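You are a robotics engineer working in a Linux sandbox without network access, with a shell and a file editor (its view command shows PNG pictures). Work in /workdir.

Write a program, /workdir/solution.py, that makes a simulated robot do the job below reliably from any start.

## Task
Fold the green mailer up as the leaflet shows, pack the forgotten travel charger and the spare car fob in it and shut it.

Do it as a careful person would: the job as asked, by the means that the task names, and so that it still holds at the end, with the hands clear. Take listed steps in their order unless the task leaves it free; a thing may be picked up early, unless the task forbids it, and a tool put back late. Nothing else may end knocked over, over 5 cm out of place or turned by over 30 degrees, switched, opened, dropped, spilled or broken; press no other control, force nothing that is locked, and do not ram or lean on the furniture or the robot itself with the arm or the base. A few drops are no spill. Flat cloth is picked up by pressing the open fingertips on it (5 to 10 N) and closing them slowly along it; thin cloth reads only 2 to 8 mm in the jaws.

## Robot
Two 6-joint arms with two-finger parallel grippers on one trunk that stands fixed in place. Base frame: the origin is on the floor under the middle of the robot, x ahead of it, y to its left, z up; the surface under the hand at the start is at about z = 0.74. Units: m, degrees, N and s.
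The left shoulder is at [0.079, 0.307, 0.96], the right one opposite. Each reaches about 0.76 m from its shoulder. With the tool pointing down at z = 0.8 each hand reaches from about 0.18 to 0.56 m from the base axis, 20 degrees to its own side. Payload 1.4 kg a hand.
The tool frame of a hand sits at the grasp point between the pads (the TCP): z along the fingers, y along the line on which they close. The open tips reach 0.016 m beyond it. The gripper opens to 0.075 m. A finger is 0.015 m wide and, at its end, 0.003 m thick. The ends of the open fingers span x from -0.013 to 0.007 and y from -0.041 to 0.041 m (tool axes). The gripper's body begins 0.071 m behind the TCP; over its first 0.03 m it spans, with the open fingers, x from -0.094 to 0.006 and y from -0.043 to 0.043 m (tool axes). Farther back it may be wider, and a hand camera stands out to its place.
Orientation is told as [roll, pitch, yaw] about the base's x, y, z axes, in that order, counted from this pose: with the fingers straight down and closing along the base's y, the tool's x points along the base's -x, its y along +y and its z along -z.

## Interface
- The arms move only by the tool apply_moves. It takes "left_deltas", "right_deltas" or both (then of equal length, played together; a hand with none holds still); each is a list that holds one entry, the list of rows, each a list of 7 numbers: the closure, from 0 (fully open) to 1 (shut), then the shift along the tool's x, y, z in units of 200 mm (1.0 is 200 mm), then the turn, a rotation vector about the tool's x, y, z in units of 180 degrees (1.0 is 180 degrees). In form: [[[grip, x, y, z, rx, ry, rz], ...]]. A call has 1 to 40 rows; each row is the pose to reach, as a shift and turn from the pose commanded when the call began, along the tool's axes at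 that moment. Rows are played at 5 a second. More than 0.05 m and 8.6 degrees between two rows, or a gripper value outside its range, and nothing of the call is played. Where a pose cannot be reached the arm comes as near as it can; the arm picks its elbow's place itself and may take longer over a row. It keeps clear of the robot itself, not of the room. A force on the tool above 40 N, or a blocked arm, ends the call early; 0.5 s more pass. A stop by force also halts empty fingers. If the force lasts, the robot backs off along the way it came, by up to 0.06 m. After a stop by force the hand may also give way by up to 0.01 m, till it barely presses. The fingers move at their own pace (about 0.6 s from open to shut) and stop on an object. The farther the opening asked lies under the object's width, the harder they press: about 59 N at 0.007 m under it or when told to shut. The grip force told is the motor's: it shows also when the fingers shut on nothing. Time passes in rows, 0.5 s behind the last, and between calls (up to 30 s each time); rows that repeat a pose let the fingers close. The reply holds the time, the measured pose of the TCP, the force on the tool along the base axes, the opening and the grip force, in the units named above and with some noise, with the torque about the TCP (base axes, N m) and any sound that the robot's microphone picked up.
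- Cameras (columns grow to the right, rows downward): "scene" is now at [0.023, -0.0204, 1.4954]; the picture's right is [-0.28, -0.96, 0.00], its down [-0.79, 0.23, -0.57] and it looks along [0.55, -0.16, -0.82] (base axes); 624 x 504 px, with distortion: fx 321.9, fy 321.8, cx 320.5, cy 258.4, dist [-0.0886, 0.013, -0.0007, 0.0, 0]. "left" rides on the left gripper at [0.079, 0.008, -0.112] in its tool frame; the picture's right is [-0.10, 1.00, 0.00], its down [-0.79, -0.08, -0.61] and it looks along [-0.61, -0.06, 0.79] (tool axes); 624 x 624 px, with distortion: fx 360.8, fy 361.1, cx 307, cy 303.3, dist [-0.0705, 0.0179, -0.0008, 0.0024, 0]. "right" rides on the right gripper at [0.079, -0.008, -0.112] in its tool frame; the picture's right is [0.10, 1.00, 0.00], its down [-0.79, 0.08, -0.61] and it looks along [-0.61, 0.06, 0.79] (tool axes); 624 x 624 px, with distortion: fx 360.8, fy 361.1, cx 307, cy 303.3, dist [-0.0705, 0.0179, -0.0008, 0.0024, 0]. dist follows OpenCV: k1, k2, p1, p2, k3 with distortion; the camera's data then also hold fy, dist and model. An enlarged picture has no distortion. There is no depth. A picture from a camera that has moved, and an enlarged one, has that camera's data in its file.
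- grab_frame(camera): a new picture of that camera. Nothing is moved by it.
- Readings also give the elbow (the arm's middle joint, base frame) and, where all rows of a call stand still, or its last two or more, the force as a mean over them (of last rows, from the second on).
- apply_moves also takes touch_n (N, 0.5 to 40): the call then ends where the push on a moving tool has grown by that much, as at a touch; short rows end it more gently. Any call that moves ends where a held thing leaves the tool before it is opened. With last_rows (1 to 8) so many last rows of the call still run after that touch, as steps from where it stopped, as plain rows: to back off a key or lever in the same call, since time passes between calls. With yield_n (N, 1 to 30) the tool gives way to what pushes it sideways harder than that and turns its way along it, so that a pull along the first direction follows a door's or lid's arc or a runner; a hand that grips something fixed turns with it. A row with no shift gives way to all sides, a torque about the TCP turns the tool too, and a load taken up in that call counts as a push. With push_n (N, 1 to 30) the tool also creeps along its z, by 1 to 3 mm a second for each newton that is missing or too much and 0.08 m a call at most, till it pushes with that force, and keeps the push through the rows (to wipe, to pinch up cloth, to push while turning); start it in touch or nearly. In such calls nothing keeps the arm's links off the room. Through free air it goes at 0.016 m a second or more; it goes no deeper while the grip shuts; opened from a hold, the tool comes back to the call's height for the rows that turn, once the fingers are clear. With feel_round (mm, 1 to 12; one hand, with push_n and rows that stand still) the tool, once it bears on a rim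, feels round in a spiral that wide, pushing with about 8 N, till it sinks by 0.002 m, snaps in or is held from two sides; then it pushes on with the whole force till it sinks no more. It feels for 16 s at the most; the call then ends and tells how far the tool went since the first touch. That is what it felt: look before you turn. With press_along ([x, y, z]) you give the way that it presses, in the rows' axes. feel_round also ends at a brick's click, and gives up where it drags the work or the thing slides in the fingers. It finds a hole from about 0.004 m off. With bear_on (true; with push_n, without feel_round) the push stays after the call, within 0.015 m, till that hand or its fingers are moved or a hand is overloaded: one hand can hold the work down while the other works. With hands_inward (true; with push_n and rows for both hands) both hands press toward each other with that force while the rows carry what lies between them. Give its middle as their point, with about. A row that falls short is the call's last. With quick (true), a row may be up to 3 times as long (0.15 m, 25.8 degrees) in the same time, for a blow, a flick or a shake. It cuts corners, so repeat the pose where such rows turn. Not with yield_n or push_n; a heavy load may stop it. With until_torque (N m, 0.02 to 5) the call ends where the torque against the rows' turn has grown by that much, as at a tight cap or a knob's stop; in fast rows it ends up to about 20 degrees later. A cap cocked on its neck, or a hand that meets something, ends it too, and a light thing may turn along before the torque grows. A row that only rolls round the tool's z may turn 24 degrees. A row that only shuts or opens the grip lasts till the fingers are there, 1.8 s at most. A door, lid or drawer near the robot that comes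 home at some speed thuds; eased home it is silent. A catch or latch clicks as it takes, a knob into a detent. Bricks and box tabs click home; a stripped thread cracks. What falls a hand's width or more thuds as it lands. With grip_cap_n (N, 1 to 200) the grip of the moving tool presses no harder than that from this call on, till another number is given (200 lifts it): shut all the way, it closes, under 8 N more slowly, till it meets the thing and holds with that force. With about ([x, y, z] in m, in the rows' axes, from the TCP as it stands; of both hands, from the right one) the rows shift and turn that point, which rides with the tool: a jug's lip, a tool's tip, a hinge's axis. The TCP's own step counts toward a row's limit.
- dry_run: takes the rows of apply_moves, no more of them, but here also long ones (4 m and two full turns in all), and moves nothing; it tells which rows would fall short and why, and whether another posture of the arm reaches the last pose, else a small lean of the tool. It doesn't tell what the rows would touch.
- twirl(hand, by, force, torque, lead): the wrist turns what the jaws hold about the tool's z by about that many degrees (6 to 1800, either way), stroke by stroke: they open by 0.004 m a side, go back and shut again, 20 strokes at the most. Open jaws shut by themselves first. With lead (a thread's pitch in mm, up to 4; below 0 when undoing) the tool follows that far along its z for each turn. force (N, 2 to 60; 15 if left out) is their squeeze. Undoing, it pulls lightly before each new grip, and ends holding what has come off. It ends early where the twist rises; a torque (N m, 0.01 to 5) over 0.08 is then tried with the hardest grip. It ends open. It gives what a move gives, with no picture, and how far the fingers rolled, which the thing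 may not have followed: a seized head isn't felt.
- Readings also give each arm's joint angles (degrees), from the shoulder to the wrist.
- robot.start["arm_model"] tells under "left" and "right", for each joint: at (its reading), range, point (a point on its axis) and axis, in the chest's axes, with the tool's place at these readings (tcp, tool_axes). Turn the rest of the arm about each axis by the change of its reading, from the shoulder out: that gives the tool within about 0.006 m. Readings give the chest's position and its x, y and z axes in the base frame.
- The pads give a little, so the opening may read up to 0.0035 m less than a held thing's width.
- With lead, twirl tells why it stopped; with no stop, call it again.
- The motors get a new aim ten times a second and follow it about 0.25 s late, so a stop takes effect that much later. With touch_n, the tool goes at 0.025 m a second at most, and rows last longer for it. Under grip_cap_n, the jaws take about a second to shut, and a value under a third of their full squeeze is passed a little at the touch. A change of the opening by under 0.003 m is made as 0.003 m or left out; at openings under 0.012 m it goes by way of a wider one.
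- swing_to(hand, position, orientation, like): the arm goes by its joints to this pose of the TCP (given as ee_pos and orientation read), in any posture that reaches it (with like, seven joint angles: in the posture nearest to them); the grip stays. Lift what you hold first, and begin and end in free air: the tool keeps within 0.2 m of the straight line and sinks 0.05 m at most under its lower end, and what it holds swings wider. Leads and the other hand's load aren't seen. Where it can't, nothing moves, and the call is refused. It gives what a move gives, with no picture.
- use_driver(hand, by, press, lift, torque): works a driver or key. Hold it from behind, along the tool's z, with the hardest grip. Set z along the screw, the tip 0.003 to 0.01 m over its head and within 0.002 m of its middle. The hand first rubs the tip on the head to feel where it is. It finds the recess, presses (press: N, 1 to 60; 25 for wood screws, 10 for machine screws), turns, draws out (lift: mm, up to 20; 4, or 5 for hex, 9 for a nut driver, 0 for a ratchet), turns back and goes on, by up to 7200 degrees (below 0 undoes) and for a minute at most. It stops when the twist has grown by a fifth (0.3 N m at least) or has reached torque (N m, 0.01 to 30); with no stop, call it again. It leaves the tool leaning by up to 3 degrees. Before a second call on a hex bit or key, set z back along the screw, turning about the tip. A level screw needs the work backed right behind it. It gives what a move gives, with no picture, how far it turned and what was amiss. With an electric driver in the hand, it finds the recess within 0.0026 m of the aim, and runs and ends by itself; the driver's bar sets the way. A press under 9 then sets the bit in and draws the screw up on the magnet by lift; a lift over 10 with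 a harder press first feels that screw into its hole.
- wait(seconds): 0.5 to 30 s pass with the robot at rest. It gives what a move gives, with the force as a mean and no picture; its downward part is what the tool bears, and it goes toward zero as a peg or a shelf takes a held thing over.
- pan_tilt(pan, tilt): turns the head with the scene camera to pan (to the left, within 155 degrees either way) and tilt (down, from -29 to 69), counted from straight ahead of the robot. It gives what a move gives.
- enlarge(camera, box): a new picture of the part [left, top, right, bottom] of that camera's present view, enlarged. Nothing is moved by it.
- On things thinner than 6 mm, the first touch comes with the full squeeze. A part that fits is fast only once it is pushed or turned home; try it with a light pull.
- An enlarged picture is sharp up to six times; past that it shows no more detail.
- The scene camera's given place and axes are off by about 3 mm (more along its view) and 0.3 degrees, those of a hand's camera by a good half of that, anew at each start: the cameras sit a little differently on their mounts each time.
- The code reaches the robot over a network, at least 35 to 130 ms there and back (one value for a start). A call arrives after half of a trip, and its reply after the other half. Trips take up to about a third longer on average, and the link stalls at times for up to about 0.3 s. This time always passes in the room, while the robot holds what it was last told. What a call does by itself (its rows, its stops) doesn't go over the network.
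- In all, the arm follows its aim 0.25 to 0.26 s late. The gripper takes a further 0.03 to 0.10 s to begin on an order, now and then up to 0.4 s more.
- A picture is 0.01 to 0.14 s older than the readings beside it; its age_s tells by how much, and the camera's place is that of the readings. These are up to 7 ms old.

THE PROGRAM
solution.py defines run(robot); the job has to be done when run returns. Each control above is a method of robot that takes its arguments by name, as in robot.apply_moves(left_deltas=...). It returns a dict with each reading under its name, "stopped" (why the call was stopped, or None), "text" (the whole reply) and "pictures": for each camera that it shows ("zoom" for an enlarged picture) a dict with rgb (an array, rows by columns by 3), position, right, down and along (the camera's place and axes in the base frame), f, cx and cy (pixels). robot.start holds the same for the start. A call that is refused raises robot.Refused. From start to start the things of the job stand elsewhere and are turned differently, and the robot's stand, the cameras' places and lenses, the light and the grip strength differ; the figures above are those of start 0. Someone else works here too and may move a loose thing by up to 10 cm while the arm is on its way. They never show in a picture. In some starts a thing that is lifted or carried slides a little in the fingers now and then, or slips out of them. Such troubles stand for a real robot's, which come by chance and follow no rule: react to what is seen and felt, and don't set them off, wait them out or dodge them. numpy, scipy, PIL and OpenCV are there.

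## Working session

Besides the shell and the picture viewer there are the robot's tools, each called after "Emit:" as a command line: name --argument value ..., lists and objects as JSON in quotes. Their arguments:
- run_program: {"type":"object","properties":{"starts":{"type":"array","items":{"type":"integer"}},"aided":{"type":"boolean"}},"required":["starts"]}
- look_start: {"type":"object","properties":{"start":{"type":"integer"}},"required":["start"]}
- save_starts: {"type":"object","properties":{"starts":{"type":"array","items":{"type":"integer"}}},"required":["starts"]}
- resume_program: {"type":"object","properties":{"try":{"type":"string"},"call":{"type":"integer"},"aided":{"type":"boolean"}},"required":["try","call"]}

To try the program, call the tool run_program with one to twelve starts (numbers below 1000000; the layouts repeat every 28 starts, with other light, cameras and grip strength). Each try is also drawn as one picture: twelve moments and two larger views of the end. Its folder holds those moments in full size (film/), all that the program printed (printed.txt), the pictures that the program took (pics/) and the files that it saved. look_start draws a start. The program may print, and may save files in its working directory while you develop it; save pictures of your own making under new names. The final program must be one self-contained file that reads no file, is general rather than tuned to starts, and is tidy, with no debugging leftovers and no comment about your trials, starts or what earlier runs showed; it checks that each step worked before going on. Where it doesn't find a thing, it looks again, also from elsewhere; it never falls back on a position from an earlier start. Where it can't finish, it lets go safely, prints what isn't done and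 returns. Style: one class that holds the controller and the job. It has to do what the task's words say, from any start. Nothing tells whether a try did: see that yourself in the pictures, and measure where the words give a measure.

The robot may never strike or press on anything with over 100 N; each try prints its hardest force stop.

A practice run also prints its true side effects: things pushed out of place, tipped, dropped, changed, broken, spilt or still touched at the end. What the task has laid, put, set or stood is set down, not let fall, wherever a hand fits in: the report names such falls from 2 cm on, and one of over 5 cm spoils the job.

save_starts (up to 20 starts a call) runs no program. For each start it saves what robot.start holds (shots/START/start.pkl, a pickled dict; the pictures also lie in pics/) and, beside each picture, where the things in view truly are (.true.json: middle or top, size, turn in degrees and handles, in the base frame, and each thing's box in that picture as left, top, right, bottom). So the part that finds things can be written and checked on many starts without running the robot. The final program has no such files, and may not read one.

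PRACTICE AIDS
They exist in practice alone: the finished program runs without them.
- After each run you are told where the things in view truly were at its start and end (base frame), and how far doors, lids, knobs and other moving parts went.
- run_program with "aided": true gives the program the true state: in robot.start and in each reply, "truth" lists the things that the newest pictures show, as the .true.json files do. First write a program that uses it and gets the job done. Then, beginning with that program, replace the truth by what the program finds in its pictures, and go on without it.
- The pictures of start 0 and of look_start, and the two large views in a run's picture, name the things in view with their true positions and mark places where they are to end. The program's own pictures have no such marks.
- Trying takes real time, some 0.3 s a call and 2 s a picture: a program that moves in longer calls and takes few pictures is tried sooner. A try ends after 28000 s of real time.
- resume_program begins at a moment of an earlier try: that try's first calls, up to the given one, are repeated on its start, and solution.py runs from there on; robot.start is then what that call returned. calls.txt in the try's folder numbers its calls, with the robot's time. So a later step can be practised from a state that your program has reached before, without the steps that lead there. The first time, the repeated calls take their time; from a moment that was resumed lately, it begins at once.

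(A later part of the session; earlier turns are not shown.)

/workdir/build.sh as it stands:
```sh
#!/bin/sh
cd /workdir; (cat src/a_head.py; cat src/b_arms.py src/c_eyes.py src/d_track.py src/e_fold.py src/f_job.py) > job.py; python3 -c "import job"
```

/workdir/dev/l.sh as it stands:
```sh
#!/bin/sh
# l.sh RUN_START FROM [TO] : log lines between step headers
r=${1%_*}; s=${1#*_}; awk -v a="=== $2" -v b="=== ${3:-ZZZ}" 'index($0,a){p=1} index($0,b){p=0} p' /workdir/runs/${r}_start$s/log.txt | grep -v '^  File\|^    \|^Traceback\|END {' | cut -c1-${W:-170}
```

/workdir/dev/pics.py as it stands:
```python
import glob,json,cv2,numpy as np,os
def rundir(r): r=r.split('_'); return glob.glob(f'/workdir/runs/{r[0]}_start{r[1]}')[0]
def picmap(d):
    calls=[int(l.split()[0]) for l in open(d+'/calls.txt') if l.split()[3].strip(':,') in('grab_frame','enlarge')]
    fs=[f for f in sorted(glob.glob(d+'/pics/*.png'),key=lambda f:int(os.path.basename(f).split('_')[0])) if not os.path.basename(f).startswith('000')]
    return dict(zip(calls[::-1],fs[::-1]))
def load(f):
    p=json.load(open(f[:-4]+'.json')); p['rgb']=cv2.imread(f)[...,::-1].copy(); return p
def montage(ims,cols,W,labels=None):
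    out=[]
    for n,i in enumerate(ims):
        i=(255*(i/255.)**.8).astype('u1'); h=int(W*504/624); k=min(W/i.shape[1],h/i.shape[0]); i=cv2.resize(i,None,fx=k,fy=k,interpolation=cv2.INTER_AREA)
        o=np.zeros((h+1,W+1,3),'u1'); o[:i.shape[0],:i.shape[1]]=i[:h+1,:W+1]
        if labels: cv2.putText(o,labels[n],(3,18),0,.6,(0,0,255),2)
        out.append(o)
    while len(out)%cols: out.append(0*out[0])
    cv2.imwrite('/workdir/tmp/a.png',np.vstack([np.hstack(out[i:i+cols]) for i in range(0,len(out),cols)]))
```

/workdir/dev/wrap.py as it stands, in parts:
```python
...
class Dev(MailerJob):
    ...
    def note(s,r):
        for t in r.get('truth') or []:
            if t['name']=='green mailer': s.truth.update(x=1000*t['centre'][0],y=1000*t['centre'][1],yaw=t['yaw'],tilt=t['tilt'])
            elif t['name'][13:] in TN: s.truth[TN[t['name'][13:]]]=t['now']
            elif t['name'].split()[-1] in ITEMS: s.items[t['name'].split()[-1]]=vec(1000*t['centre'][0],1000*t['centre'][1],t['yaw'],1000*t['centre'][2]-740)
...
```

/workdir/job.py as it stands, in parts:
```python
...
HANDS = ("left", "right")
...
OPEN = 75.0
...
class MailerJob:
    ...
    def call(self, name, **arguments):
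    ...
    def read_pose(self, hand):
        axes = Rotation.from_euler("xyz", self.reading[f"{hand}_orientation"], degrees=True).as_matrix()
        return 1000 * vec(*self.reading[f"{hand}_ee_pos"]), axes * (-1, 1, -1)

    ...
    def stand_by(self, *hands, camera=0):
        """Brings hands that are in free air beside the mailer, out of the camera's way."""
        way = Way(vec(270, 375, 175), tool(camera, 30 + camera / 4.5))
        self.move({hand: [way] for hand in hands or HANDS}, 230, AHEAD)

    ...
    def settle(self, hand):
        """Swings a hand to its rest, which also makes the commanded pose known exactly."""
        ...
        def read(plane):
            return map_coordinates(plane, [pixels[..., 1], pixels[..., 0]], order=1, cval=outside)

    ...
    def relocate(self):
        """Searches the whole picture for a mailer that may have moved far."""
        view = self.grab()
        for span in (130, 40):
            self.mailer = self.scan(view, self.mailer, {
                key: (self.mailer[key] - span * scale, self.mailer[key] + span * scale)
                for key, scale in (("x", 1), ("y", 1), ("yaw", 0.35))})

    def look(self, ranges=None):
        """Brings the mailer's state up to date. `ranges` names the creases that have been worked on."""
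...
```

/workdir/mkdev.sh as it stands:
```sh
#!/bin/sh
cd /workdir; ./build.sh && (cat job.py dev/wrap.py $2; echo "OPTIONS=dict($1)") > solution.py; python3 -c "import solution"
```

```bash
cd /workdir && cat dev/wrap.py; cat dev/x_at2.py; cat > dev/x_back.py <<'X'

class Dev(Dev):
    def move(s,paths,*a,**k):
        r=super().move(paths,*a,**k)
        return r
X
```

```text
# ---------------- dev wrapper
import pickle,time,glob,traceback
np.set_printoptions(precision=1,suppress=True,linewidth=220)
TN={'front wall':'front','back wall':'back','lid':'lid','tuck flap':'tuck'}
for _h in HANDS: TN.update({f'{_h} front ear':f'{_h} front ear',f'{_h} back ear':f'{_h} back ear',f'{_h} lid wing':f'{_h} wing',f'{_h} outer wall':f'{_h} outer',f'{_h} wall top':f'{_h} rim',f'{_h} inner wall':f'{_h} inner'})
def short(n): return ''.join(w[0] for w in n.split()).upper()
class Done(BaseException): pass
class Dev(MailerJob):
    def __init__(s,robot,resume=None,until=None):
        s.f=open('log.txt','w',buffering=1); s.n=0; s.t0=time.time(); s.truth={}; s.items={}; s.meta=[]; s.until=until; s.skip=None; s.shown={}
        if resume:
            ds=[pickle.load(open(f,'rb')) for r in resume.split() for f in glob.glob(f'/workdir/runs/{r}*/state_*.pkl')]
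            key=lambda d:abs(d['reading']['t']-robot.start['t'])+sum(100*np.abs(np.subtract(d['reading'][h+'_ee_pos'],robot.start[h+'_ee_pos'])).sum() for h in HANDS)
            d=min(ds,key=key); print('resume mismatch %.2f'%key(d),file=s.f); s.skip=d.pop('what'); s.__dict__.update(d); s.robot=robot; s.rolled=d.get('rolled',set()); s.failed_grips={h:[] for h in HANDS}; s.held=s.held and Hold(*s.held[:2],Way(*s.held[2]),s.held[3])
        else: MailerJob.__init__(s,robot)
        s.note(robot.start)
    def say(s,*a): print(f"[{s.n} t{s.reading['t']:.0f}]",*a,file=s.f)
    def note(s,r):
        for t in r.get('truth') or []:
            if t['name']=='green mailer': s.truth.update(x=1000*t['centre'][0],y=1000*t['centre'][1],yaw=t['yaw'],tilt=t['tilt'])
            elif t['name'][13:] in TN: s.truth[TN[t['name'][13:]]]=t['now']
            elif t['name'].split()[-1] in ITEMS: s.items[t['name'].split()[-1]]=vec(1000*t['centre'][0],1000*t['centre'][1],t['yaw'],1000*t['centre'][2]-740)
    def call(s,name,**kw):
        s.n+=1; r=MailerJob.call(s,name,**kw); s.note(r)
        for x in r.get('text','').split('\n'):
            if any(w in x for w in('of reach','short','heard','stopped')): s.say('  !!',x[:200])
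        return r
    def changes(s):
        o=''
        for k,v in s.truth.items():
            if abs(v-s.shown.get(k,0))>=1.5: o+=f' {short(k) if k in CREASES else k}{v:.0f}'; s.shown[k]=v
        for k,v in s.items.items():
            if np.abs(wrap(v-s.shown.get(k,v))).max()>=2: o+=f' {k}{np.round(v).astype(int).tolist()}'; s.shown[k]=v
            s.shown.setdefault(k,v)
        return o
    def move(s,paths,speed=180,frame=None,**k):
        try: MailerJob.move(s,paths,speed,frame,**k)
        finally:
            o=''
            for h,p in paths.items():
                w=s.where(h,p[-1].point,frame); i=lambda v:str(np.round(v).astype(int).tolist()).replace(' ','')
                o+=f" {h[0]}{i(p[-1].at)} e{i(w.at-p[-1].at)} F{i(s.reading[h+'_ft_force'])}"+(f' w{s.width(h):.1f}' if abs(s.width(h)-p[-1].gap)>1.5 else '')
            s.say(o,'|',s.changes())
    def report(s,tag):
        m,t=s.mailer,s.truth
        o=' '.join(f"{k}{m[k]:.0f}({wrap(m[k]-t.get(k,m[k])):+.1f})" for k in('x','y','yaw'))
        s.say(tag,o,' '.join(f"{short(k)}{m[k]:.0f}({m[k]-t.get(k,m[k]):+.0f})" for k in CREASES if k not in s.fixed and (abs(m[k])>3 or abs(t.get(k,0))>3)))
    def look(s,ranges=None):
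        before=dict(s.mailer); t=time.process_time()
        try: MailerJob.look(s,ranges)
        finally: s.meta.append(dict(n=s.n,before=before,ranges=ranges,fixed=set(s.fixed),truth=dict(s.truth),after=dict(s.mailer),wood=dict(s.wood))); s.report(f'LOOK({time.process_time()-t:.1f}s)')
    def relocate(s): MailerJob.relocate(s); s.report('RELOCATE')
    def read_table(s,v): MailerJob.read_table(s,v); s.say('table',s.front_edge,s.back_limit)
    def fit_item(s,v,n,*a):
        f,q=MailerJob.fit_item(s,v,n,*a); p=vec(*f.values()); d=p-s.items.get(n,np.r_[p,0])[:3]; d[2]=(d[2]+90)%180-90; s.say('item',n,p,'err',d,f'{q:.2f}'); return f,q
    def sight_blank(s,h):
        k=len(s.sightings[h]); MailerJob.sight_blank(s,h)
        if len(s.sightings[h])==k: s.say('no sighting',h)
    def fit_errors(s,h):
        m=MailerJob.fit_errors(s,h); s.last_fit=getattr(s,'last_fit',{}); s.last_fit[h]=(s.errors[h].copy(),m); return m
    def calibrate(s,p):
        try: MailerJob.calibrate(s,p)
        finally:
            for h,(e,m) in getattr(s,'last_fit',{}).items(): s.say('cal',h,e,'misfit',m)
    def feel_table(s,h,w):
        z=s.errors[h][8]; MailerJob.feel_table(s,h,w); s.say('  table dz %.1f'%(s.errors[h][8]-z))
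    def look_from_side(s,h): MailerJob.look_from_side(s,h); s.report('SIDE')
    def is_gone(s,*a): r=MailerJob.is_gone(s,*a); s.say('gone?',r); return r
    def is_packed(s,n): r=MailerJob.is_packed(s,n); s.say('packed?',n,r,s.items.get(n)); return r
    def survey(s):
        if not s.skip: MailerJob.survey(s)
    def withdraw(s): s.say('WITHDRAW'); traceback.print_exc(limit=-3,file=s.f) if __import__('sys').exc_info()[0] else 0; MailerJob.withdraw(s)
    def attempt(s,step):
        if s.skip and step.what!=s.skip: return
        s.skip=None
        d=dict({k:v for k,v in s.__dict__.items() if k not in('robot','f','t0','meta','until','skip','failed_grips')},what=step.what)
        if s.held: d['held']=(*s.held[:2],tuple(s.held.way),s.held.frame)
        try: pickle.dump(d,open(f'state_{s.n}.pkl','wb'))
        except Exception as e: s.say('no state',e)
        s.say(f'=== {step.what} (wall {time.time()-s.t0:.0f})')
        if s.until and step.what.startswith(s.until): raise Done
        MailerJob.attempt(s,step)
def run(robot):
    j=Dev(robot,**OPTIONS)
    try: j.run()
    except Done: pass
    except Exception: traceback.print_exc(file=j.f); print('DEV CRASH')
    finally: pickle.dump(j.meta,open('meta.pkl','wb')); j.say('END',j.truth,j.items,'wall %.0f'%(time.time()-j.t0))

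class Dev(Dev):
    def __init__(s,robot,src=None,what=None,until=None):
        s.f=open('log.txt','w',buffering=1); s.n=0; s.t0=time.time(); s.truth={}; s.items={}; s.meta=[]; s.until=until; s.shown={}
        d=next(d for d in (pickle.load(open(f,'rb')) for f in glob.glob(f'/workdir/runs/{src}/state_*.pkl')) if d['what'].startswith(what))
        s.skip=d.pop('what'); s.__dict__.update(d); s.robot=robot; s.reading=robot.start; s.held=None; s.n=0; s.failed_grips={h:[] for h in HANDS}
        s.command={h:(*s.read_pose(h),OPEN) for h in HANDS}
        for h in HANDS: s.settle(h)
        s.note(robot.start); s.relocate(); s.look()
    def call(s,name,**kw):
        r=super().call(name,**kw)
        if name=='dry_run' and 'fall short' in r['text']: s.say('FULL',r['text'][:900])
        return r
    def run(s):
        h='left'
        for fr in (dict(x=234.7,y=327.4,yaw=-8.8),dict(x=232,y=325.4,yaw=-10.2)):
            way=min((s.placed(h,Way(7*UP,tool(c,30),OPEN),fr) for c in (90,270)),key=lambda w:s.approach(w)[0].at[0]); s.say('grip',way.at,way.axes.T.round(2).tolist())
            for tag,w in (('nom',way),('shift',shifted(way,-8,-12,-3)),('u',shifted(way,-8,0,0)),('v',shifted(way,0,-12,0)),('+u',shifted(way,8,0,0))):
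                path=s.approach(w); poses=[(*s.forward(h,s.plan(h,p)[0])[:2],p.gap) for p in path]
                s.say(tag,[round(s.plan(h,p)[1]) for p in path],s.plan(h,path[1])[0])
                s.say('   long',s.robot.dry_run(**s.deltas({h:poses},40))['text'][:110])
                rows=s.rows_through({h:poses},230,False)
                s.say('   short',len(rows[h]),s.robot.dry_run(**s.deltas(rows,40))['text'][:110])
```

```bash
cd /workdir && ./mkdev.sh "until='raise the front'"; cp job.py tmp/fallback_083.py
```

```text
(no output)
```

Emit:
run_program --starts '[6052,6048]' --aided true

```text
start 6052: the program ran to its end; ended at 217 s after 225 calls; force stops 0; side effects: none; picture: runs/084_start6052/film.png
truly, at the start (base frame, m): green mailer middle [0.38, -0.023, 0.741], turned -94.0 degrees; forgotten travel charger middle [0.517, 0.191, 0.75], turned -83.0 degrees; green mailer inside top [0.384, -0.023, 0.743], turned -94.0 degrees; spare car fob middle [0.415, -0.405, 0.748], turned -149.0 degrees; green mailer right wall top middle [0.37, -0.19, 0.741], turned to 0.0 degrees (shut 90.0, open 0.0); green mailer right outer wall middle [0.372, -0.153, 0.741], turned to -0.0 degrees (shut 90.0, open 0.0); green mailer right inner wall middle [0.367, -0.226, 0.741], turned to 0.0 degrees (shut 90.0, open 0.0); green mailer right front ear middle [0.283, -0.136, 0.741], turned to -0.0 degrees (shut 90.0, open 0.0); green mailer right back ear middle [0.462, -0.147, 0.741], turned to 0.0 degrees (shut 90.0, open 0.0); green mailer front wall middle [0.29, -0.017, 0.741], turned to 0.0 degrees (shut 90.0, open 0.0); green mailer back wall middle [0.471, -0.029, 0.741], turned to -0.0 degrees (shut 90.0, open 0.0);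 green mailer right lid wing middle [0.553, -0.144, 0.741], turned to 0.0 degrees (shut 90.0, open 0.0); green mailer lid middle [0.56, -0.035, 0.741], turned to -0.0 degrees (shut 90.0, open 0.0); green mailer left front ear middle [0.298, 0.101, 0.741], turned to -0.0 degrees (shut 90.0, open 0.0); green mailer left inner wall middle [0.393, 0.18, 0.741], turned to 0.0 degrees (shut 90.0, open 0.0); green mailer left outer wall middle [0.388, 0.107, 0.741], turned to -0.0 degrees (shut 90.0, open 0.0)
truly, at the end (base frame, m): green mailer middle [0.383, 0.044, 0.742], turned -178.0 degrees; forgotten travel charger middle [0.571, 0.274, 0.75], turned -5.0 degrees; green mailer inside top [0.383, 0.04, 0.743], turned -178.0 degrees; spare car fob middle [0.41, -0.475, 0.748], turned 153.0 degrees; green mailer tuck flap middle [0.393, -0.222, 0.742], turned to 0.0 degrees (shut 90.0, open 0.0); green mailer right lid wing middle [0.28, -0.141, 0.742], turned to 0.2 degrees (shut 90.0, open 0.0); green mailer right front ear middle [0.261, 0.129, 0.742], turned to 0.4 degrees (shut 90.0, open 0.0); green mailer front wall middle [0.38, 0.135, 0.742], turned to 0.2 degrees (shut 90.0, open 0.0); green mailer lid middle [0.39, -0.136, 0.741], turned to 0.0 degrees (shut 90.0, open 0.0)
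truly, parts that move: green mailer right wall top turns from 90 (shut) to 0 (open) degrees: 0 at the start, -0.1 to 0 on the way, -0.1 at the end; green mailer right outer wall turns from 90 (shut) to 0 (open) degrees: -0 at the start, -0 to 0.3 on the way, 0.3 at the end; green mailer right inner wall turns from 90 (shut) to 0 (open) degrees: 0 at the start, 0 to 0 on the way, -0 at the end; green mailer right front ear turns from 90 (shut) to 0 (open) degrees: -0 at the start, -0 to 0.4 on the way, 0.4 at the end; green mailer right back ear turns from 90 (shut) to 0 (open) degrees: 0 at the start, 0 to 0.3 on the way, 0.3 at the end; green mailer front wall turns from 90 (shut) to 0 (open) degrees: 0 at the start, -0.1 to 0.2 on the way, 0.2 at the end; green mailer back wall turns from 90 (shut) to 0 (open) degrees: -0 at the start, -0 to -0 on the way, -0 at the end; green mailer right lid wing turns from 90 (shut) to 0 (open) degrees: 0 at the start, 0 to 0.3 on the way, 0.2 at the end
Not done: kink the front wall and all after it (it did not work in several tries).

start 6048: the program ran to its end; ended at 182 s after 176 calls; force stops 0; side effects: none; picture: runs/084_start6048/film.png
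truly, at the start (base frame, m): green mailer middle [0.416, -0.114, 0.741], turned -106.0 degrees; forgotten travel charger middle [0.556, 0.12, 0.75], turned 128.0 degrees; green mailer inside top [0.419, -0.115, 0.743], turned -106.0 degrees; spare car fob middle [0.625, -0.394, 0.748], turned 17.0 degrees; green mailer right inner wall middle [0.36, -0.309, 0.741], turned to 0.0 degrees (shut 90.0, open 0.0); green mailer right wall top middle [0.37, -0.274, 0.741], turned to 0.0 degrees (shut 90.0, open 0.0); green mailer right outer wall middle [0.38, -0.239, 0.741], turned to -0.0 degrees (shut 90.0, open 0.0); green mailer right front ear middle [0.297, -0.203, 0.741], turned to -0.0 degrees (shut 90.0, open 0.0); green mailer left inner wall middle [0.471, 0.081, 0.741], turned to 0.0 degrees (shut 90.0, open 0.0); green mailer left front ear middle [0.362, 0.025, 0.741], turned to -0.0 degrees (shut 90.0, open 0.0); green mailer right back ear middle [0.469, -0.253, 0.741], turned to 0.0 degrees (shut 90.0, open 0.0); green mailer left wall top middle [0.461, 0.047, 0.741], turned to 0.0 degrees (shut 90.0, open 0.0)
truly, at the end (base frame, m): green mailer middle [0.4, 0.04, 0.741], turned -179.0 degrees; forgotten travel charger middle [0.564, 0.276, 0.75], turned 176.0 degrees; green mailer inside top [0.4, 0.036, 0.743], turned -179.0 degrees; spare car fob middle [0.625, -0.394, 0.748], turned 17.0 degrees; green mailer tuck flap middle [0.401, -0.048, 0.947], turned to 12.0 degrees (shut 90.0, open 0.0); green mailer front wall middle [0.399, 0.13, 0.749], turned to 12.3 degrees (shut 90.0, open 0.0); green mailer lid middle [0.401, -0.04, 0.862], turned to 0.4 degrees (shut 90.0, open 0.0); green mailer right front ear middle [0.281, 0.127, 0.748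], turned to 0.2 degrees (shut 90.0, open 0.0); green mailer right lid wing middle [0.291, -0.041, 0.863], turned to 0.3 degrees (shut 90.0, open 0.0); green mailer left front ear middle [0.518, 0.13, 0.748], turned to 0.3 degrees (shut 90.0, open 0.0); green mailer left lid wing middle [0.511, -0.038, 0.863], turned to 0.5 degrees (shut 90.0, open 0.0); green mailer back wall middle [0.401, -0.024, 0.775], turned to 79.5 degrees (shut 90.0, open 0.0); green mailer right back ear middle [0.283, -0.025, 0.773], turned to -0.9 degrees (shut 90.0, open 0.0); green mailer right outer wall middle [0.27, 0.038, 0.741], turned to -0.0 degrees (shut 90.0, open 0.0); green mailer left back ear middle [0.52, -0.022, 0.773], turned to -0.9 degrees (shut 90.0, open 0.0); green mailer right wall top middle [0.233, 0.038, 0.741], turned to -0.1 degrees (shut 90.0, open 0.0)
truly, parts that move: green mailer right inner wall turns from 90 (shut) to 0 (open) degrees: 0 at the start, 0 to 0 on the way, -0 at the end; green mailer right wall top turns from 90 (shut) to 0 (open) degrees: 0 at the start, -0.1 to 0 on the way, -0.1 at the end; green mailer right outer wall turns from 90 (shut) to 0 (open) degrees: -0 at the start, -0 to 0.4 on the way, -0 at the end; green mailer right front ear turns from 90 (shut) to 0 (open) degrees: -0 at the start, -0 to 0.2 on the way, 0.2 at the end; green mailer left inner wall turns from 90 (shut) to 0 (open) degrees: 0 at the start, 0 to 0 on the way, 0 at the end; green mailer left front ear turns from 90 (shut) to 0 (open) degrees: -0 at the start, -0 to 0.3 on the way, 0.3 at the end; green mailer right back ear turns from 90 (shut) to 0 (open) degrees: 0 at the start, -7.9 to 0.2 on the way, -0.9 at the end; green mailer left wall top turns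 from 90 (shut) to 0 (open) degrees: 0 at the start, 0 to 0.1 on the way, 0.1 at the end
```

```bash
cd /workdir; W=200 dev/l.sh 084_6052 "turn the flat"; echo; W=200 dev/l.sh 084_6048 "learn where the hands are over"
```

```text
[92 t69] === turn the flat mailer sideways (wall 128)
[94 t72]  l[64,342,53] e[0,0,1] F[-3,2,0] r[115,449,53] e[1,-1,2] F[-3,0,0] | 
[96 t78]  l[92,450,23] e[2,0,-2] F[3,-1,-1] r[86,343,23] e[1,-1,-3] F[-2,-1,0] |  x386 y11 yaw-139
[98 t80]  l[172,450,83] e[1,-2,-3] F[1,1,-1] r[166,343,83] e[0,-2,-2] F[2,1,-2] | 
[99 t80] RELOCATE x389(+2.7) y9(-2.2) yaw-139(-0.0) F-4(-4) LBE-4(-4) RBE-4(-4)
[100 t80] LOOK(0.3s) x390(+3.5) y9(-1.8) yaw-139(-0.0) LFE-4(-4) LBE-3(-3)
[102 t82]  l[89,344,53] e[1,0,-2] F[3,-1,-1] r[89,451,53] e[1,-1,2] F[-5,-2,1] | 
[104 t88]  l[122,451,23] e[1,1,-1] F[2,-1,-1] r[57,343,23] e[2,-1,-3] F[-1,-1,0] |  x381 y45 yaw-169
[106 t90]  l[202,451,83] e[1,-1,-3] F[1,0,0] r[137,343,83] e[0,1,-2] F[2,0,0] | 
[107 t90] RELOCATE x385(+3.7) y43(-2.4) yaw-168(+0.7) LFE-4(-4) LBE-3(-4)
[108 t90] LOOK(0.3s) x385(+3.7) y43(-1.8) yaw-169(-0.4) F-4(-4) LFE-3(-3) LBE-3(-4)
[110 t92]  l[133,365,53] e[-1,0,0] F[1,1,-1] r[70,409,53] e[0,0,2] F[0,0,1] | 
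[112 t97]  l[127,428,23] e[1,-2,-1] F[0,0,-2] r[77,384,23] e[1,-1,-2] F[0,0,-1] |  x384 y43 yaw-178
[114 t99]  l[207,428,83] e[1,-3,-3] F[2,0,-1] r[157,384,83] e[1,-1,-3] F[1,0,-1] | 
[115 t99] RELOCATE x388(+4.3) y42(-1.2) yaw-177(+0.8) F-4(-4) LFE-3(-3) LBE-3(-4)
[116 t99] LOOK(0.2s) x387(+3.5) y41(-2.4) yaw-178(-0.4) F-4(-4) LBE-3(-4)
[116 t99] === learn where the hands are over it (wall 183)
[118 t102]  l[200,390,70] e[0,-1,0] F[-2,-1,0] r[200,390,70] e[0,0,1] F[0,-1,0] | 
[122 t106]  l[170,400,120] e[1,0,-1] F[1,0,0] r[170,400,120] e[0,1,-1] F[1,1,0] | 
[126 t110]  l[110,380,110] e[0,0,1] F[1,0,0] r[110,380,110] e[1,0,1] F[-2,0,-2] | 
[130 t112]  l[270,375,175] e[0,0,1] F[0,-1,-3] r[270,375,175] e[0,-1,2] F[-3,0,0] | 
[131 t112] LOOK(0.2s) x387(+3.3) y41(-2.5) yaw-178(-0.4) F-4(-4) LBE-3(-4)
[131 t112] cal left [-0.1  1.1  1.4  4.   0.6  0.4 27.9 -0.8  3.1 -2.1 -1.5  1.7 -0.1  0.   0. ] misfit [1.6 0.5 0.5 0.6 1.  1.6 0.7 0.6]
[131 t112] cal right [-0.  -0.8  1.2 -2.5  0.5  1.8 -2.9 -0.8 -3.6 -0.  -0.7 -0.7 -0.3  0.   0. ] misfit [0.5 0.5 0.5 0.8 0.4 0.8 0.8 1.2]
[132 t112] LOOK(0.2s) x387(+3.3) y41(-2.4) yaw-178(-0.4) F-4(-4) LBE-3(-4)
[132 t112] === kink the front wall (wall 210)
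[134 t115]  l[124,0,30] e[0,2,2] F[-2,1,0] | 
[136 t116]  l[124,0,0] e[0,0,0] F[-1,0,1] | 
[136 t116]   table dz 0.1
[138 t118]  l[115,0,0] e[-4,2,1] F[-1,2,-1] | 
[140 t119]  l[34,0,3] e[1,0,-8] F[0,-7,24] | 
[142 t125]  l[34,0,3] e[9,-1,-9] F[2,-4,25] w54.6 | 
[144 t128]  l[38,0,23] e[0,-1,-2] F[0,0,0] |  y41
[146 t129]  l[270,375,175] e[0,-1,-2] F[-1,0,-1] | 
[147 t129] LOOK(0.7s) x387(+3.7) y39(-2.0) yaw-178(-0.4) F-4(-4)
[149 t132]  l[124,0,30] e[0,2,2] F[-2,1,1] | 
[151 t133]  l[124,0,0] e[0,1,0] F[0,0,3] | 
[151 t133]   table dz -0.0
[153 t135]  l[115,0,0] e[-5,3,1] F[0,0,0] | 
[155 t137]  l[34,0,3] e[1,-1,-8] F[0,-7,25] | 
[157 t142]  l[34,0,3] e[8,0,-9] F[-1,-3,25] w55.9 | 
[159 t144]  l[52,0,3] e[-15,5,-15] F[0,-1,22] w26.3 | 
[161 t148]  l[56,0,23] e[0,1,-1] F[3,-2,-2] | 
[163 t149]  l[270,375,175] e[2,0,-1] F[1,0,0] | 
[164 t149] LOOK(0.7s) x387(+3.9) y40(-1.8) yaw-178(-0.3) F-4(-5) LBE-3(-4)
[166 t152]  l[124,0,30] e[1,2,2] F[0,0,0] | 
[168 t153]  l[124,0,0] e[1,0,0] F[-2,1,1] | 
[168 t153]   table dz 0.2
[170 t154]  l[115,0,0] e[-4,2,1] F[-1,1,1] | 
[172 t156]  l[35,0,3] e[2,-1,-7] F[0,-6,24] | 
[174 t162]  l[35,0,3] e[8,0,-9] F[0,-5,24] w59.8 | 
[176 t164]  l[49,0,3] e[-15,5,-16] F[-1,-1,22] w26.5 | 
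[178 t167]  l[53,0,23] e[1,2,-1] F[2,-2,-1] |  y43
[180 t169]  l[270,375,175] e[1,1,0] F[-2,-1,-1] | 
[181 t169] LOOK(0.6s) x387(+4.0) y41(-2.0) yaw-178(-0.2) F-5(-5) LBE-3(-4)
[183 t171]  l[124,0,30] e[1,2,2] F[-3,1,1] | 
[185 t172]  l[124,0,0] e[1,1,0] F[0,0,2] | 
[185 t172]   table dz 0.0
[187 t174]  l[115,0,0] e[-4,2,1] F[-2,0,1] | 
[189 t176]  l[34,0,3] e[1,0,-7] F[0,-6,25] | 
[191 t181]  l[34,0,3] e[9,-1,-9] F[0,-2,24] w55.1 | 
[193 t185]  l[53,0,3] e[-25,7,-23] F[-1,0,20] | 
[195 t188]  l[57,0,23] e[1,2,-1] F[2,-2,-2] | 
[197 t189]  l[270,375,175] e[0,0,-1] F[-1,0,-2] | 
[198 t189] LOOK(0.6s) x387(+4.0) y41(-1.7) yaw-178(-0.1) F-4(-4) LBE-3(-4)
[200 t192]  l[124,0,30] e[1,2,2] F[-1,0,1] | 
[202 t193]  l[124,0,0] e[1,1,0] F[0,0,1] | 
[202 t193]   table dz -0.1
[204 t194]  l[115,0,0] e[-4,1,1] F[2,0,1] | 
[206 t196]  l[34,0,3] e[1,0,-7] F[0,-6,24] | 
[208 t202]  l[34,0,3] e[8,-2,-9] F[2,-3,25] w58.5 | 
[210 t204]  l[50,0,3] e[-18,5,-19] F[-2,1,23] w19.8 | 
[212 t208]  l[54,0,23] e[1,2,-1] F[0,0,-1] | 
[214 t209]  l[270,375,175] e[1,-1,0] F[0,0,-1] | 
[215 t209] LOOK(0.6s) x387(+4.0) y42(-2.2) yaw-178(+0.1) F-4(-4) LBE-4(-4)
[215 t209] WITHDRAW
RuntimeError: it did not work in several tries

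[83 t72] === learn where the hands are over it (wall 137)
[85 t76]  l[200,390,70] e[0,0,1] F[0,-1,0] r[200,390,70] e[0,-1,1] F[-1,-1,0] | 
[89 t80]  l[170,400,120] e[0,0,-1] F[0,0,1] r[170,400,120] e[0,0,0] F[0,1,0] | 
[93 t84]  l[110,380,110] e[1,1,0] F[0,0,0] r[110,380,110] e[0,-1,1] F[0,0,0] | 
[97 t86]  l[270,375,175] e[0,0,0] F[-2,0,-1] r[270,375,175] e[0,0,0] F[-1,0,0] | 
[98 t86] LOOK(0.2s) x398(-0.8) y38(-3.1) yaw-178(-0.4) 
[98 t86] cal left [-1.2  0.7  0.8  2.3 -1.8 -0.7 11.  -1.8  5.8  1.3 -0.5 -1.1 -0.1  0.   0. ] misfit [0.6 0.5 0.8 0.8 0.2 0.9 0.5 0.6]
[98 t86] cal right [-0.8 -1.   1.  -0.4 -1.8  0.9 -0.5 -5.9 -1.4  3.4 -0.5 -1.9 -0.1  0.1  0. ] misfit [0.3 0.9 0.6 0.8 0.5 0.2 0.6 0.8]
[99 t86] LOOK(0.2s) x398(-0.8) y38(-3.1) yaw-178(-0.4) 
[99 t86] === kink the front wall (wall 165)
[101 t89]  l[124,0,30] e[1,0,1] F[-2,0,0] | 
[103 t90]  l[124,0,0] e[0,1,4] F[0,0,4] | 
[103 t90]   table dz -4.0
[105 t91]  l[115,0,0] e[-3,1,1] F[-1,0,-1] | 
[107 t94]  l[35,0,3] e[3,-2,-7] F[-1,-6,26] | 
[109 t99]  l[35,0,3] e[9,-2,-9] F[1,-3,27] w59.6 | 
[111 t101]  l[49,0,3] e[-10,2,-12] F[-1,0,24] w35.8 | 
[113 t104]  l[53,0,23] e[1,1,-1] F[2,-1,0] | 
[115 t106]  l[270,375,175] e[0,1,0] F[0,0,-1] | 
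[116 t106] LOOK(0.6s) x398(-0.6) y39(-3.4) yaw-178(-0.4) 
[118 t108]  l[124,0,30] e[2,0,1] F[-2,0,0] | 
[120 t109]  l[124,0,0] e[1,-1,-2] F[1,0,1] | 
[120 t109]   table dz 2.1
[122 t110]  l[115,0,0] e[-3,0,1] F[-3,1,0] |  x401 y37
[124 t113]  l[36,0,3] e[3,-2,-7] F[0,-3,26] |  y34
[126 t118]  l[36,0,3] e[6,-2,-7] F[1,0,25] w64.7 | 
[128 t121]  l[45,0,3] e[-2,1,-6] F[-1,1,25] w60.2 |  F32
[130 t124]  l[49,0,23] e[0,0,-2] F[1,-1,-1] |  F12
[132 t125]  l[270,375,175] e[1,0,-1] F[-1,0,-1] | 
[133 t125] LOOK(0.6s) x401(-1.0) y30(-3.5) yaw-179(-0.5) F12(-1)
[133 t125] === kink the tuck flap (wall 222)
[135 t128]  r[304,0,30] e[-1,-2,1] F[-2,1,1] | 
[137 t129]  r[304,0,0] e[-1,-1,1] F[-1,0,6] | 
[137 t129]   table dz -0.7
[139 t130]  r[295,0,0] e[-2,0,1] F[0,-1,0] |  y37
[141 t132]  r[217,0,3] e[2,-2,-4] F[0,2,28] |  y39
[143 t138]  r[217,0,3] e[3,-2,-4] F[1,2,28] w70.8 | 
[145 t139]  r[220,0,3] e[-2,-1,-2] F[-1,-1,28] w67.5 |  T32
[147 t142]  r[224,0,23] e[-1,-1,-2] F[3,1,0] |  T11
[149 t144]  r[270,375,175] e[-1,0,-1] F[0,0,0] | 
[150 t144] LOOK(0.6s) x401(-1.0) y35(-3.7) yaw-179(-0.4) F10(-2) T10(-1)
[150 t144] === raise the back wall (wall 249)
[152 t146]  l[30,0,43] e[0,1,2] F[1,1,0] | 
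[154 t149]  l[30,0,3] e[3,-1,-3] F[0,0,15] | 
[156 t151]  r[310,0,48] e[0,-1,1] F[-3,2,1] | 
[158 t153]  r[310,0,2] e[1,-1,-1] F[0,0,2] | 
[158 t153]   table dz 1.0
[160 t154]  r[281,0,6] e[3,0,-3] F[2,-2,-1] | 
[162 t157]  r[190,0,78] e[4,0,-9] F[1,-2,-3] |  B20 L11
[164 t159]  r[36,0,163] e[1,-1,-3] F[1,0,0] |  B92 L9
[166 t163]  r[108,0,19] e[0,2,3] F[0,-1,0] |  B38 L1
[168 t166]  r[15,0,31] e[12,-4,-1] F[-2,-8,7] |  RBE-5 B138 LBE-5
[171 t178]  r[89,0,43] e[-2,0,1] F[-2,0,2] |  RBE-1 B80 LBE-1
[173 t179]  r[240,0,90] e[-2,-2,-1] F[3,-2,-1] l[60,0,63] e[1,-2,-3] F[0,0,0] | 
[175 t182]  l[270,375,175] e[1,-1,-2] F[1,-1,-3] r[270,375,175] e[0,1,-2] F[2,0,0] | 
[176 t182] LOOK(0.6s) x400(-0.2) y37(-3.4) yaw-179(-0.3) F10(-2) B80(+0) T12(+0)
[176 t182] === raise the front wall (wall 314)
```

```bash
cd /workdir && cat > tmp/p1.py <<'X'
import glob,re
rows=[]
for f in sorted(glob.glob('runs/0[5-9]*/log.txt')):
    if int(f[5:8])<56: continue
    L=open(f).read().split('\n'); sec=None; cur=None; cal={}
    for i,l in enumerate(L):
        m=re.search(r'cal (left|right) \[([^\]]*)\]',l)
        if m: cal[m[1][0]]=[float(x) for x in m[2].split()]
        if '===' in l: sec='F' if 'kink the front' in l else 'T' if 'kink the tuck' in l else None; n=0
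        if sec and 'table dz' in l:
            blk=[]
            for x in L[i+1:i+10]:
                blk.append(x)
                if 'LOOK' in x: break
            mv=[x for x in blk if re.search(r' [lr]\[',x)]
            if len(mv)<3: continue
            h=re.search(r' ([lr])\[',mv[0])[1]
            g=lambda x:(re.search(r' e(\[[^\]]*\])',x)[1],re.search(r' F(\[[^\]]*\])',x)[1],(re.search(r' w([\d.]+)',x) or [0,'-'])[1])
            res=re.findall(r' %s(-?\d+)'%sec,' '.join(x.split('|')[-1] for x in mv))
            n+=1
            print(f[5:8],f.split('start')[1].split('/')[0].ljust(4),sec,h,n,'dz',l.split('dz')[1],'edge',g(mv[0])[0],'pin',*g(mv[1])[:2],'grip',g(mv[2])[0],'w',g(mv[2])[2],'roll w',g(mv[3])[2] if len(mv)>3 else '',res,'STOP' if any('passed its limit' in x for x in blk) else '', 'sx%.0f'%cal[h][6] if h in cal else '')
X
python3 tmp/p1.py > tmp/p1.txt; wc -l tmp/p1.txt; grep ' F ' tmp/p1.txt | cut -c1-140
```

```text
124 tmp/p1.txt
056 155  F r 1 dz  2.8 edge [-3,0,0] pin [4,-1,-5] [0,1,28] grip [5,-1,-6] w 72.2 roll w 68.4 ['31', '10']  sx2
056 155  F r 2 dz  0.8 edge [1,1,0] pin [4,-1,-5] [0,2,29] grip [5,-1,-5] w 72.8 roll w 69.2 ['40', '16']  sx2
056 156  F r 1 dz  -2.3 edge [-3,1,1] pin [2,-2,-5] [-1,3,27] grip [4,-2,-6] w 69.4 roll w 67.2 ['31', '12']  sx12
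056 158  F r 1 dz  -0.2 edge [-2,1,1] pin [5,-2,-5] [0,1,27] grip [5,-2,-5] w 72.8 roll w 68.6 ['31', '10']  sx13
056 159  F r 1 dz  -4.5 edge [-1,1,1] pin [5,-2,-6] [2,3,26] grip [6,-2,-6] w 70.6 roll w 66.6 ['31', '10']  sx16
056 161  F l 1 dz  0.1 edge [1,2,1] pin [5,0,-4] [0,0,27] grip [1,-2,0] w 69.3 roll w  [] STOP sx1
056 161  F l 2 dz  0.1 edge [-1,1,1] pin [4,-1,-5] [-1,-2,27] grip [7,-1,-5] w 66.2 roll w 64.0 ['33', '12']  sx1
056 162  F l 1 dz  -1.5 edge [-3,2,1] pin [2,-1,-6] [0,-2,26] grip [3,-2,-6] w 72.2 roll w 57.4 [] STOP sx21
056 162  F l 2 dz  -0.3 edge [2,-1,0] pin [4,-2,-6] [-1,-2,26] grip [4,-2,-6] w 72.5 roll w 66.7 ['31', '11']  sx21
056 163  F l 1 dz  -1.6 edge [2,-1,0] pin [6,-4,-4] [-1,-1,29] grip [6,-3,-3] w 72.6 roll w 67.8 ['31', '11']  sx-13
056 165  F l 1 dz  -2.0 edge [-3,0,0] pin [5,-3,-5] [0,-3,28] grip [5,-3,-5] w 73.0 roll w 69.1 ['31', '11']  sx3
056 166  F l 1 dz  -2.6 edge [-1,0,1] pin [4,-3,-4] [1,-1,28] grip [5,-4,-4] w 71.6 roll w 67.7 ['31', '10']  sx0
056 167  F r 1 dz  -1.6 edge [-3,1,1] pin [3,-1,-5] [0,3,27] grip [3,-2,-6] w 73.3 roll w 69.1 ['30', '10']  sx8
057 168  F l 1 dz  2.4 edge [-2,0,0] pin [3,-1,-6] [0,-2,25] grip [4,-2,-6] w 73.0 roll w 69.3 ['30', '10']  sx14
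057 168  F l 2 dz  0.4 edge [-1,-1,1] pin [4,-2,-6] [0,-2,26] grip [5,-3,-6] w 71.1 roll w 63.9 ['37', '14']  sx14
057 171  F l 1 dz  0.6 edge [-1,0,0] pin [5,-2,-5] [0,-4,27] grip [8,-2,-5] w 66.0 roll w 64.2 ['31', '11']  sx-3
057 173  F l 1 dz  -2.2 edge [-2,0,1] pin [5,-1,-5] [0,-3,27] grip [5,-1,-6] w 73.0 roll w 68.8 ['30', '10']  sx4
057 177  F l 1 dz  -1.9 edge [-2,2,1] pin [2,0,-5] [-1,-4,26] grip [3,-2,-6] w 73.5 roll w 69.8 ['30', '11']  sx16
057 181  F r 1 dz  -2.3 edge [-1,-1,1] pin [5,-3,-4] [0,2,28] grip [4,-3,-4] w 72.8 roll w 68.6 ['30', '10']  sx-5
057 183  F r 1 dz  -2.5 edge [-1,0,1] pin [5,-2,-4] [0,2,27] grip [5,-2,-4] w 72.8 roll w 68.7 ['31', '11']  sx2
057 185  F l 1 dz  -2.7 edge [-1,1,1] pin [4,0,-4] [-1,-1,26] grip [5,-1,-5] w 72.5 roll w 68.5 ['30', '10']  sx-2
057 187  F r 1 dz  -0.0 edge [-3,1,2] pin [2,0,-5] [-1,1,27] grip [4,-1,-6] w 69.3 roll w 66.0 ['30', '10']  sx8
057 194  F l 1 dz  1.6 edge [-3,0,1] pin [2,-2,-4] [0,-2,28] grip [4,-2,-4] w 67.6 roll w 65.6 ['32', '11']  sx4
057 195  F r 1 dz  1.1 edge [-2,0,1] pin [4,-3,-6] [1,2,26] grip [4,-3,-6] w 73.1 roll w 67.5 ['6'] STOP sx8
060 197  F l 1 dz  -0.8 edge [-1,-1,2] pin [4,-4,-5] [0,-2,26] grip [5,-5,-5] w 71.0 roll w 66.8 ['29', '10']  sx1
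060 198  F r 1 dz  4.5 edge [1,0,1] pin [4,-2,-4] [0,0,28] grip [5,-3,-5] w 72.8 roll w 70.1 ['31', '11']  sx2
060 198  F r 2 dz  -0.5 edge [-4,0,0] pin [3,-2,-5] [0,2,27] grip [4,-1,-5] w 69.3 roll w 67.1 ['41', '17']  sx2
060 200  F l 1 dz  0.3 edge [-2,0,1] pin [2,-2,-6] [0,-3,26] grip [4,-3,-6] w 70.4 roll w 65.9 ['30', '11']  sx28
060 202  F r 1 dz  -3.5 edge [-3,1,1] pin [4,-2,-5] [0,0,29] grip [6,-1,-4] w 70.6 roll w 67.0 ['31', '11']  sx-7
060 203  F r 1 dz  -0.5 edge [-2,0,1] pin [5,-3,-5] [-2,2,28] grip [5,-3,-4] w 71.7 roll w 67.7 ['31', '11']  sx-15
060 204  F l 1 dz  -0.0 edge [-2,0,0] pin [4,-2,-6] [-1,-2,26] grip [4,-3,-6] w 73.0 roll w 70.4 ['30', '10']  sx7
060 206  F r 1 dz  0.8 edge [-3,1,1] pin [4,-2,-4] [0,2,28] grip [4,-2,-4] w 73.2 roll w 68.8 ['32', '11']  sx3
060 208  F l 1 dz  -0.8 edge [0,0,1] pin [5,-3,-4] [0,-2,28] grip [5,-3,-4] w 72.6 roll w 68.2 ['30', '10']  sx2
060 210  F l 1 dz  2.3 edge [-3,0,1] pin [3,0,-6] [-1,-3,27] grip [5,-1,-6] w 70.7 roll w 67.0 ['30', '10']  sx5
060 216  F l 1 dz  -0.7 edge [1,0,1] pin [4,-3,-6] [0,-2,27] grip [4,-3,-6] w 72.9 roll w 58.1 ['3']  sx10
060 216  F l 2 dz  0.2 edge [4,-1,0] pin [2,-4,-6] [1,-4,27] grip [3,-4,-6] w 69.3 roll w 61.7 ['32', '12']  sx10
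060 220  F r 1 dz  -4.1 edge [-1,1,1] pin [5,-1,-5] [-1,2,28] grip [5,-1,-5] w 73.0 roll w 68.8 ['31', '10']  sx0
064 197  F l 1 dz  -1.1 edge [-1,-1,1] pin [3,-3,-5] [1,-3,28] grip [4,-2,-5] w 72.5 roll w 68.5 ['30', '10']  sx2
064 198  F r 1 dz  3.7 edge [-2,0,1] pin [3,-1,-5] [0,1,28] grip [4,-2,-5] w 70.1 roll w 67.6 ['31', '11']  sx2
064 198  F r 2 dz  0.7 edge [-3,0,1] pin [4,-3,-5] [0,3,28] grip [4,-3,-5] w 73.2 roll w 70.3 ['41', '17']  sx2
064 200  F l 1 dz  -0.5 edge [0,0,1] pin [2,-1,-6] [0,-2,26] grip [3,-2,-6] w 71.3 roll w 67.5 ['31', '10']  sx29
064 203  F r 1 dz  -1.0 edge [-1,0,0] pin [3,-3,-5] [0,2,29] grip [4,-3,-4] w 72.9 roll w 68.8 ['31', '10']  sx-14
064 206  F r 1 dz  1.2 edge [-2,0,1] pin [4,-2,-4] [0,1,28] grip [5,-3,-4] w 70.4 roll w 66.3 ['32', '12']  sx2
064 207  F r 1 dz  2.3 edge [0,0,0] pin [3,-2,-7] [1,3,26] grip [5,-3,-7] w 70.0 roll w 67.7 ['31', '11']  sx21
064 207  F r 2 dz  0.2 edge [0,0,0] pin [5,-3,-8] [1,2,28] grip [5,-3,-7] w 73.2 roll w 69.4 ['41', '16']  sx21
064 210  F l 1 dz  3.2 edge [-2,0,1] pin [4,-1,-5] [0,-2,27] grip [6,-2,-6] w 69.8 roll w 66.2 ['31', '11']  sx6
064 216  F l 1 dz  -0.2 edge [1,0,0] pin [4,-3,-6] [0,-2,27] grip [3,-3,-6] w 72.9 roll w 68.0 ['29', '9']  sx9
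064 321  F r 1 dz  2.6 edge [-3,0,0] pin [3,-1,-4] [-1,2,28] grip [4,-2,-4] w 72.9 roll w 68.3 ['31', '10']  sx-6
064 324  F r 1 dz  -0.2 edge [-2,1,1] pin [4,-2,-6] [0,3,26] grip [4,-2,-6] w 73.5 roll w 69.0 ['31', '11']  sx17
064 326  F r 1 dz  -0.1 edge [2,-2,0] pin [3,-3,-6] [0,3,26] grip [4,-3,-6] w 69.9 roll w 67.0 ['30', '10']  sx6
064 333  F l 1 dz  -1.1 edge [-1,-1,0] pin [4,-2,-4] [1,-1,28] grip [4,-3,-5] w 73.3 roll w 69.4 ['31', '11']  sx-0
068 2017 F l 1 dz  -2.8 edge [0,0,1] pin [3,-2,-5] [-2,-3,28] grip [4,-2,-5] w 72.9 roll w 68.9 ['30', '10']  sx1
068 2033 F l 1 dz  -1.4 edge [-3,0,1] pin [3,-3,-5] [1,-2,26] grip [4,-3,-5] w 73.5 roll w 69.2 ['30', '10']  sx1
068 2045 F l 1 dz  -0.9 edge [0,1,1] pin [3,-2,-4] [1,-1,28] grip [5,-2,-5] w 68.3 roll w 66.3 ['31', '11']  sx-1
071 4032 F l 1 dz  3.3 edge [-1,-2,0] pin [3,-2,-6] [-1,-2,27] grip [4,-2,-6] w 72.8 roll w 68.9 ['30', '10']  sx16
071 4032 F l 2 dz  0.2 edge [-1,0,1] pin [3,-2,-5] [0,-1,26] grip [6,-3,-6] w 63.7 roll w 63.0 ['40', '15']  sx16
071 4045 F r 1 dz  -1.3 edge [-3,0,0] pin [3,-2,-4] [0,2,29] grip [2,-3,-4] w 73.4 roll w 69.8 ['31', '11']  sx-4
071 4048 F r 1 dz  0.1 edge [-3,2,1] pin [3,0,-6] [0,2,26] grip [3,-1,-6] w 73.1 roll w 70.5 ['31', '11']  sx12
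084 6048 F l 1 dz  -4.0 edge [-3,1,1] pin [3,-2,-7] [-1,-6,26] grip [9,-2,-9] w 59.6 roll w 35.8 []  sx11
084 6048 F l 2 dz  2.1 edge [-3,0,1] pin [3,-2,-7] [0,-3,26] grip [6,-2,-7] w 64.7 roll w 60.2 ['32', '12']  sx11
084 6052 F l 1 dz  0.1 edge [-4,2,1] pin [1,0,-8] [0,-7,24] grip [9,-1,-9] w 54.6 roll w - []  sx28
084 6052 F l 2 dz  -0.0 edge [-5,3,1] pin [1,-1,-8] [0,-7,25] grip [8,0,-9] w 55.9 roll w 26.3 []  sx28
084 6052 F l 3 dz  0.2 edge [-4,2,1] pin [2,-1,-7] [0,-6,24] grip [8,0,-9] w 59.8 roll w 26.5 []  sx28
084 6052 F l 4 dz  0.0 edge [-4,2,1] pin [1,0,-7] [0,-6,25] grip [9,-1,-9] w 55.1 roll w - []  sx28
084 6052 F l 5 dz  -0.1 edge [-4,1,1] pin [1,0,-7] [0,-6,24] grip [8,-2,-9] w 58.5 roll w 19.8 []  sx28
```

```bash
cd /workdir && cat > dev/x_at3.py <<'X'

class Dev(Dev):
    def __init__(s,robot,src=None,what=None,step=None,until=None):
        s.f=open('log.txt','w',buffering=1); s.n=0; s.t0=time.time(); s.truth={}; s.items={}; s.meta=[]; s.until=until; s.shown={}
        d=next(d for d in (pickle.load(open(f,'rb')) for f in glob.glob(f'/workdir/runs/{src}/state_*.pkl')) if d['what'].startswith(what))
        d.pop('what'); s.skip=step; s.__dict__.update(d); s.robot=robot; s.reading=robot.start; s.held=None; s.n=0; s.failed_grips={h:[] for h in HANDS}; s.shown={}
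        s.command={h:(*s.read_pose(h),OPEN) for h in HANDS}
        for h in HANDS: s.settle(h)
        s.stand_by(camera=-90)
        s.note(robot.start); s.relocate(); s.look({'front':(0,30),'tuck':(0,30)})
    def move(s,paths,speed=180,frame=None,**k):
        n=max(map(len,paths.values()))
        if n>1 and len(paths)==1 and speed<=120:
            for i in range(n): super().move({h:[p[i]] for h,p in paths.items()},speed,frame,**k); s.call('grab_frame',camera='scene') if getattr(s,'film',0) else 0
        else: super().move(paths,speed,frame,**k)
    def attempt(s,step):
        super().attempt(step._replace(tries=1))
X
./mkdev.sh "src='084_start6052',what='kink the front',step='raise the back wall',until='raise the front'" dev/x_at3.py; python3 - <<'X'
import sys; sys.path.insert(0,'/workdir/dev')
from pics import *
d='runs/083_start6052/'
ims=[cv2.imread(d+'pics/'+f)[120:320,400:560] for f in ('201_zoom.png','220_zoom.png','239_zoom.png','258_zoom.png')]
a=np.hstack([cv2.resize(i,None,fx=2.5,fy=2.5,interpolation=cv2.INTER_CUBIC) for i in ims])
f=cv2.imread(d+'film/09_236s.png'); print(f.shape); h,w=f.shape[:2]
b=f[int(h*.35):int(h*.75),int(w*.28):int(w*.72)]; b=cv2.resize(b,(800,int(800*b.shape[0]/b.shape[1])),interpolation=cv2.INTER_CUBIC)
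o=np.zeros((a.shape[0]+b.shape[0],a.shape[1],3),'u1'); o[:a.shape[0]]=a; o[a.shape[0]:,:800]=(255*(b/255.)**.7); cv2.imwrite('tmp/a.png',o)
X
```

```text
(400, 640, 3)
```

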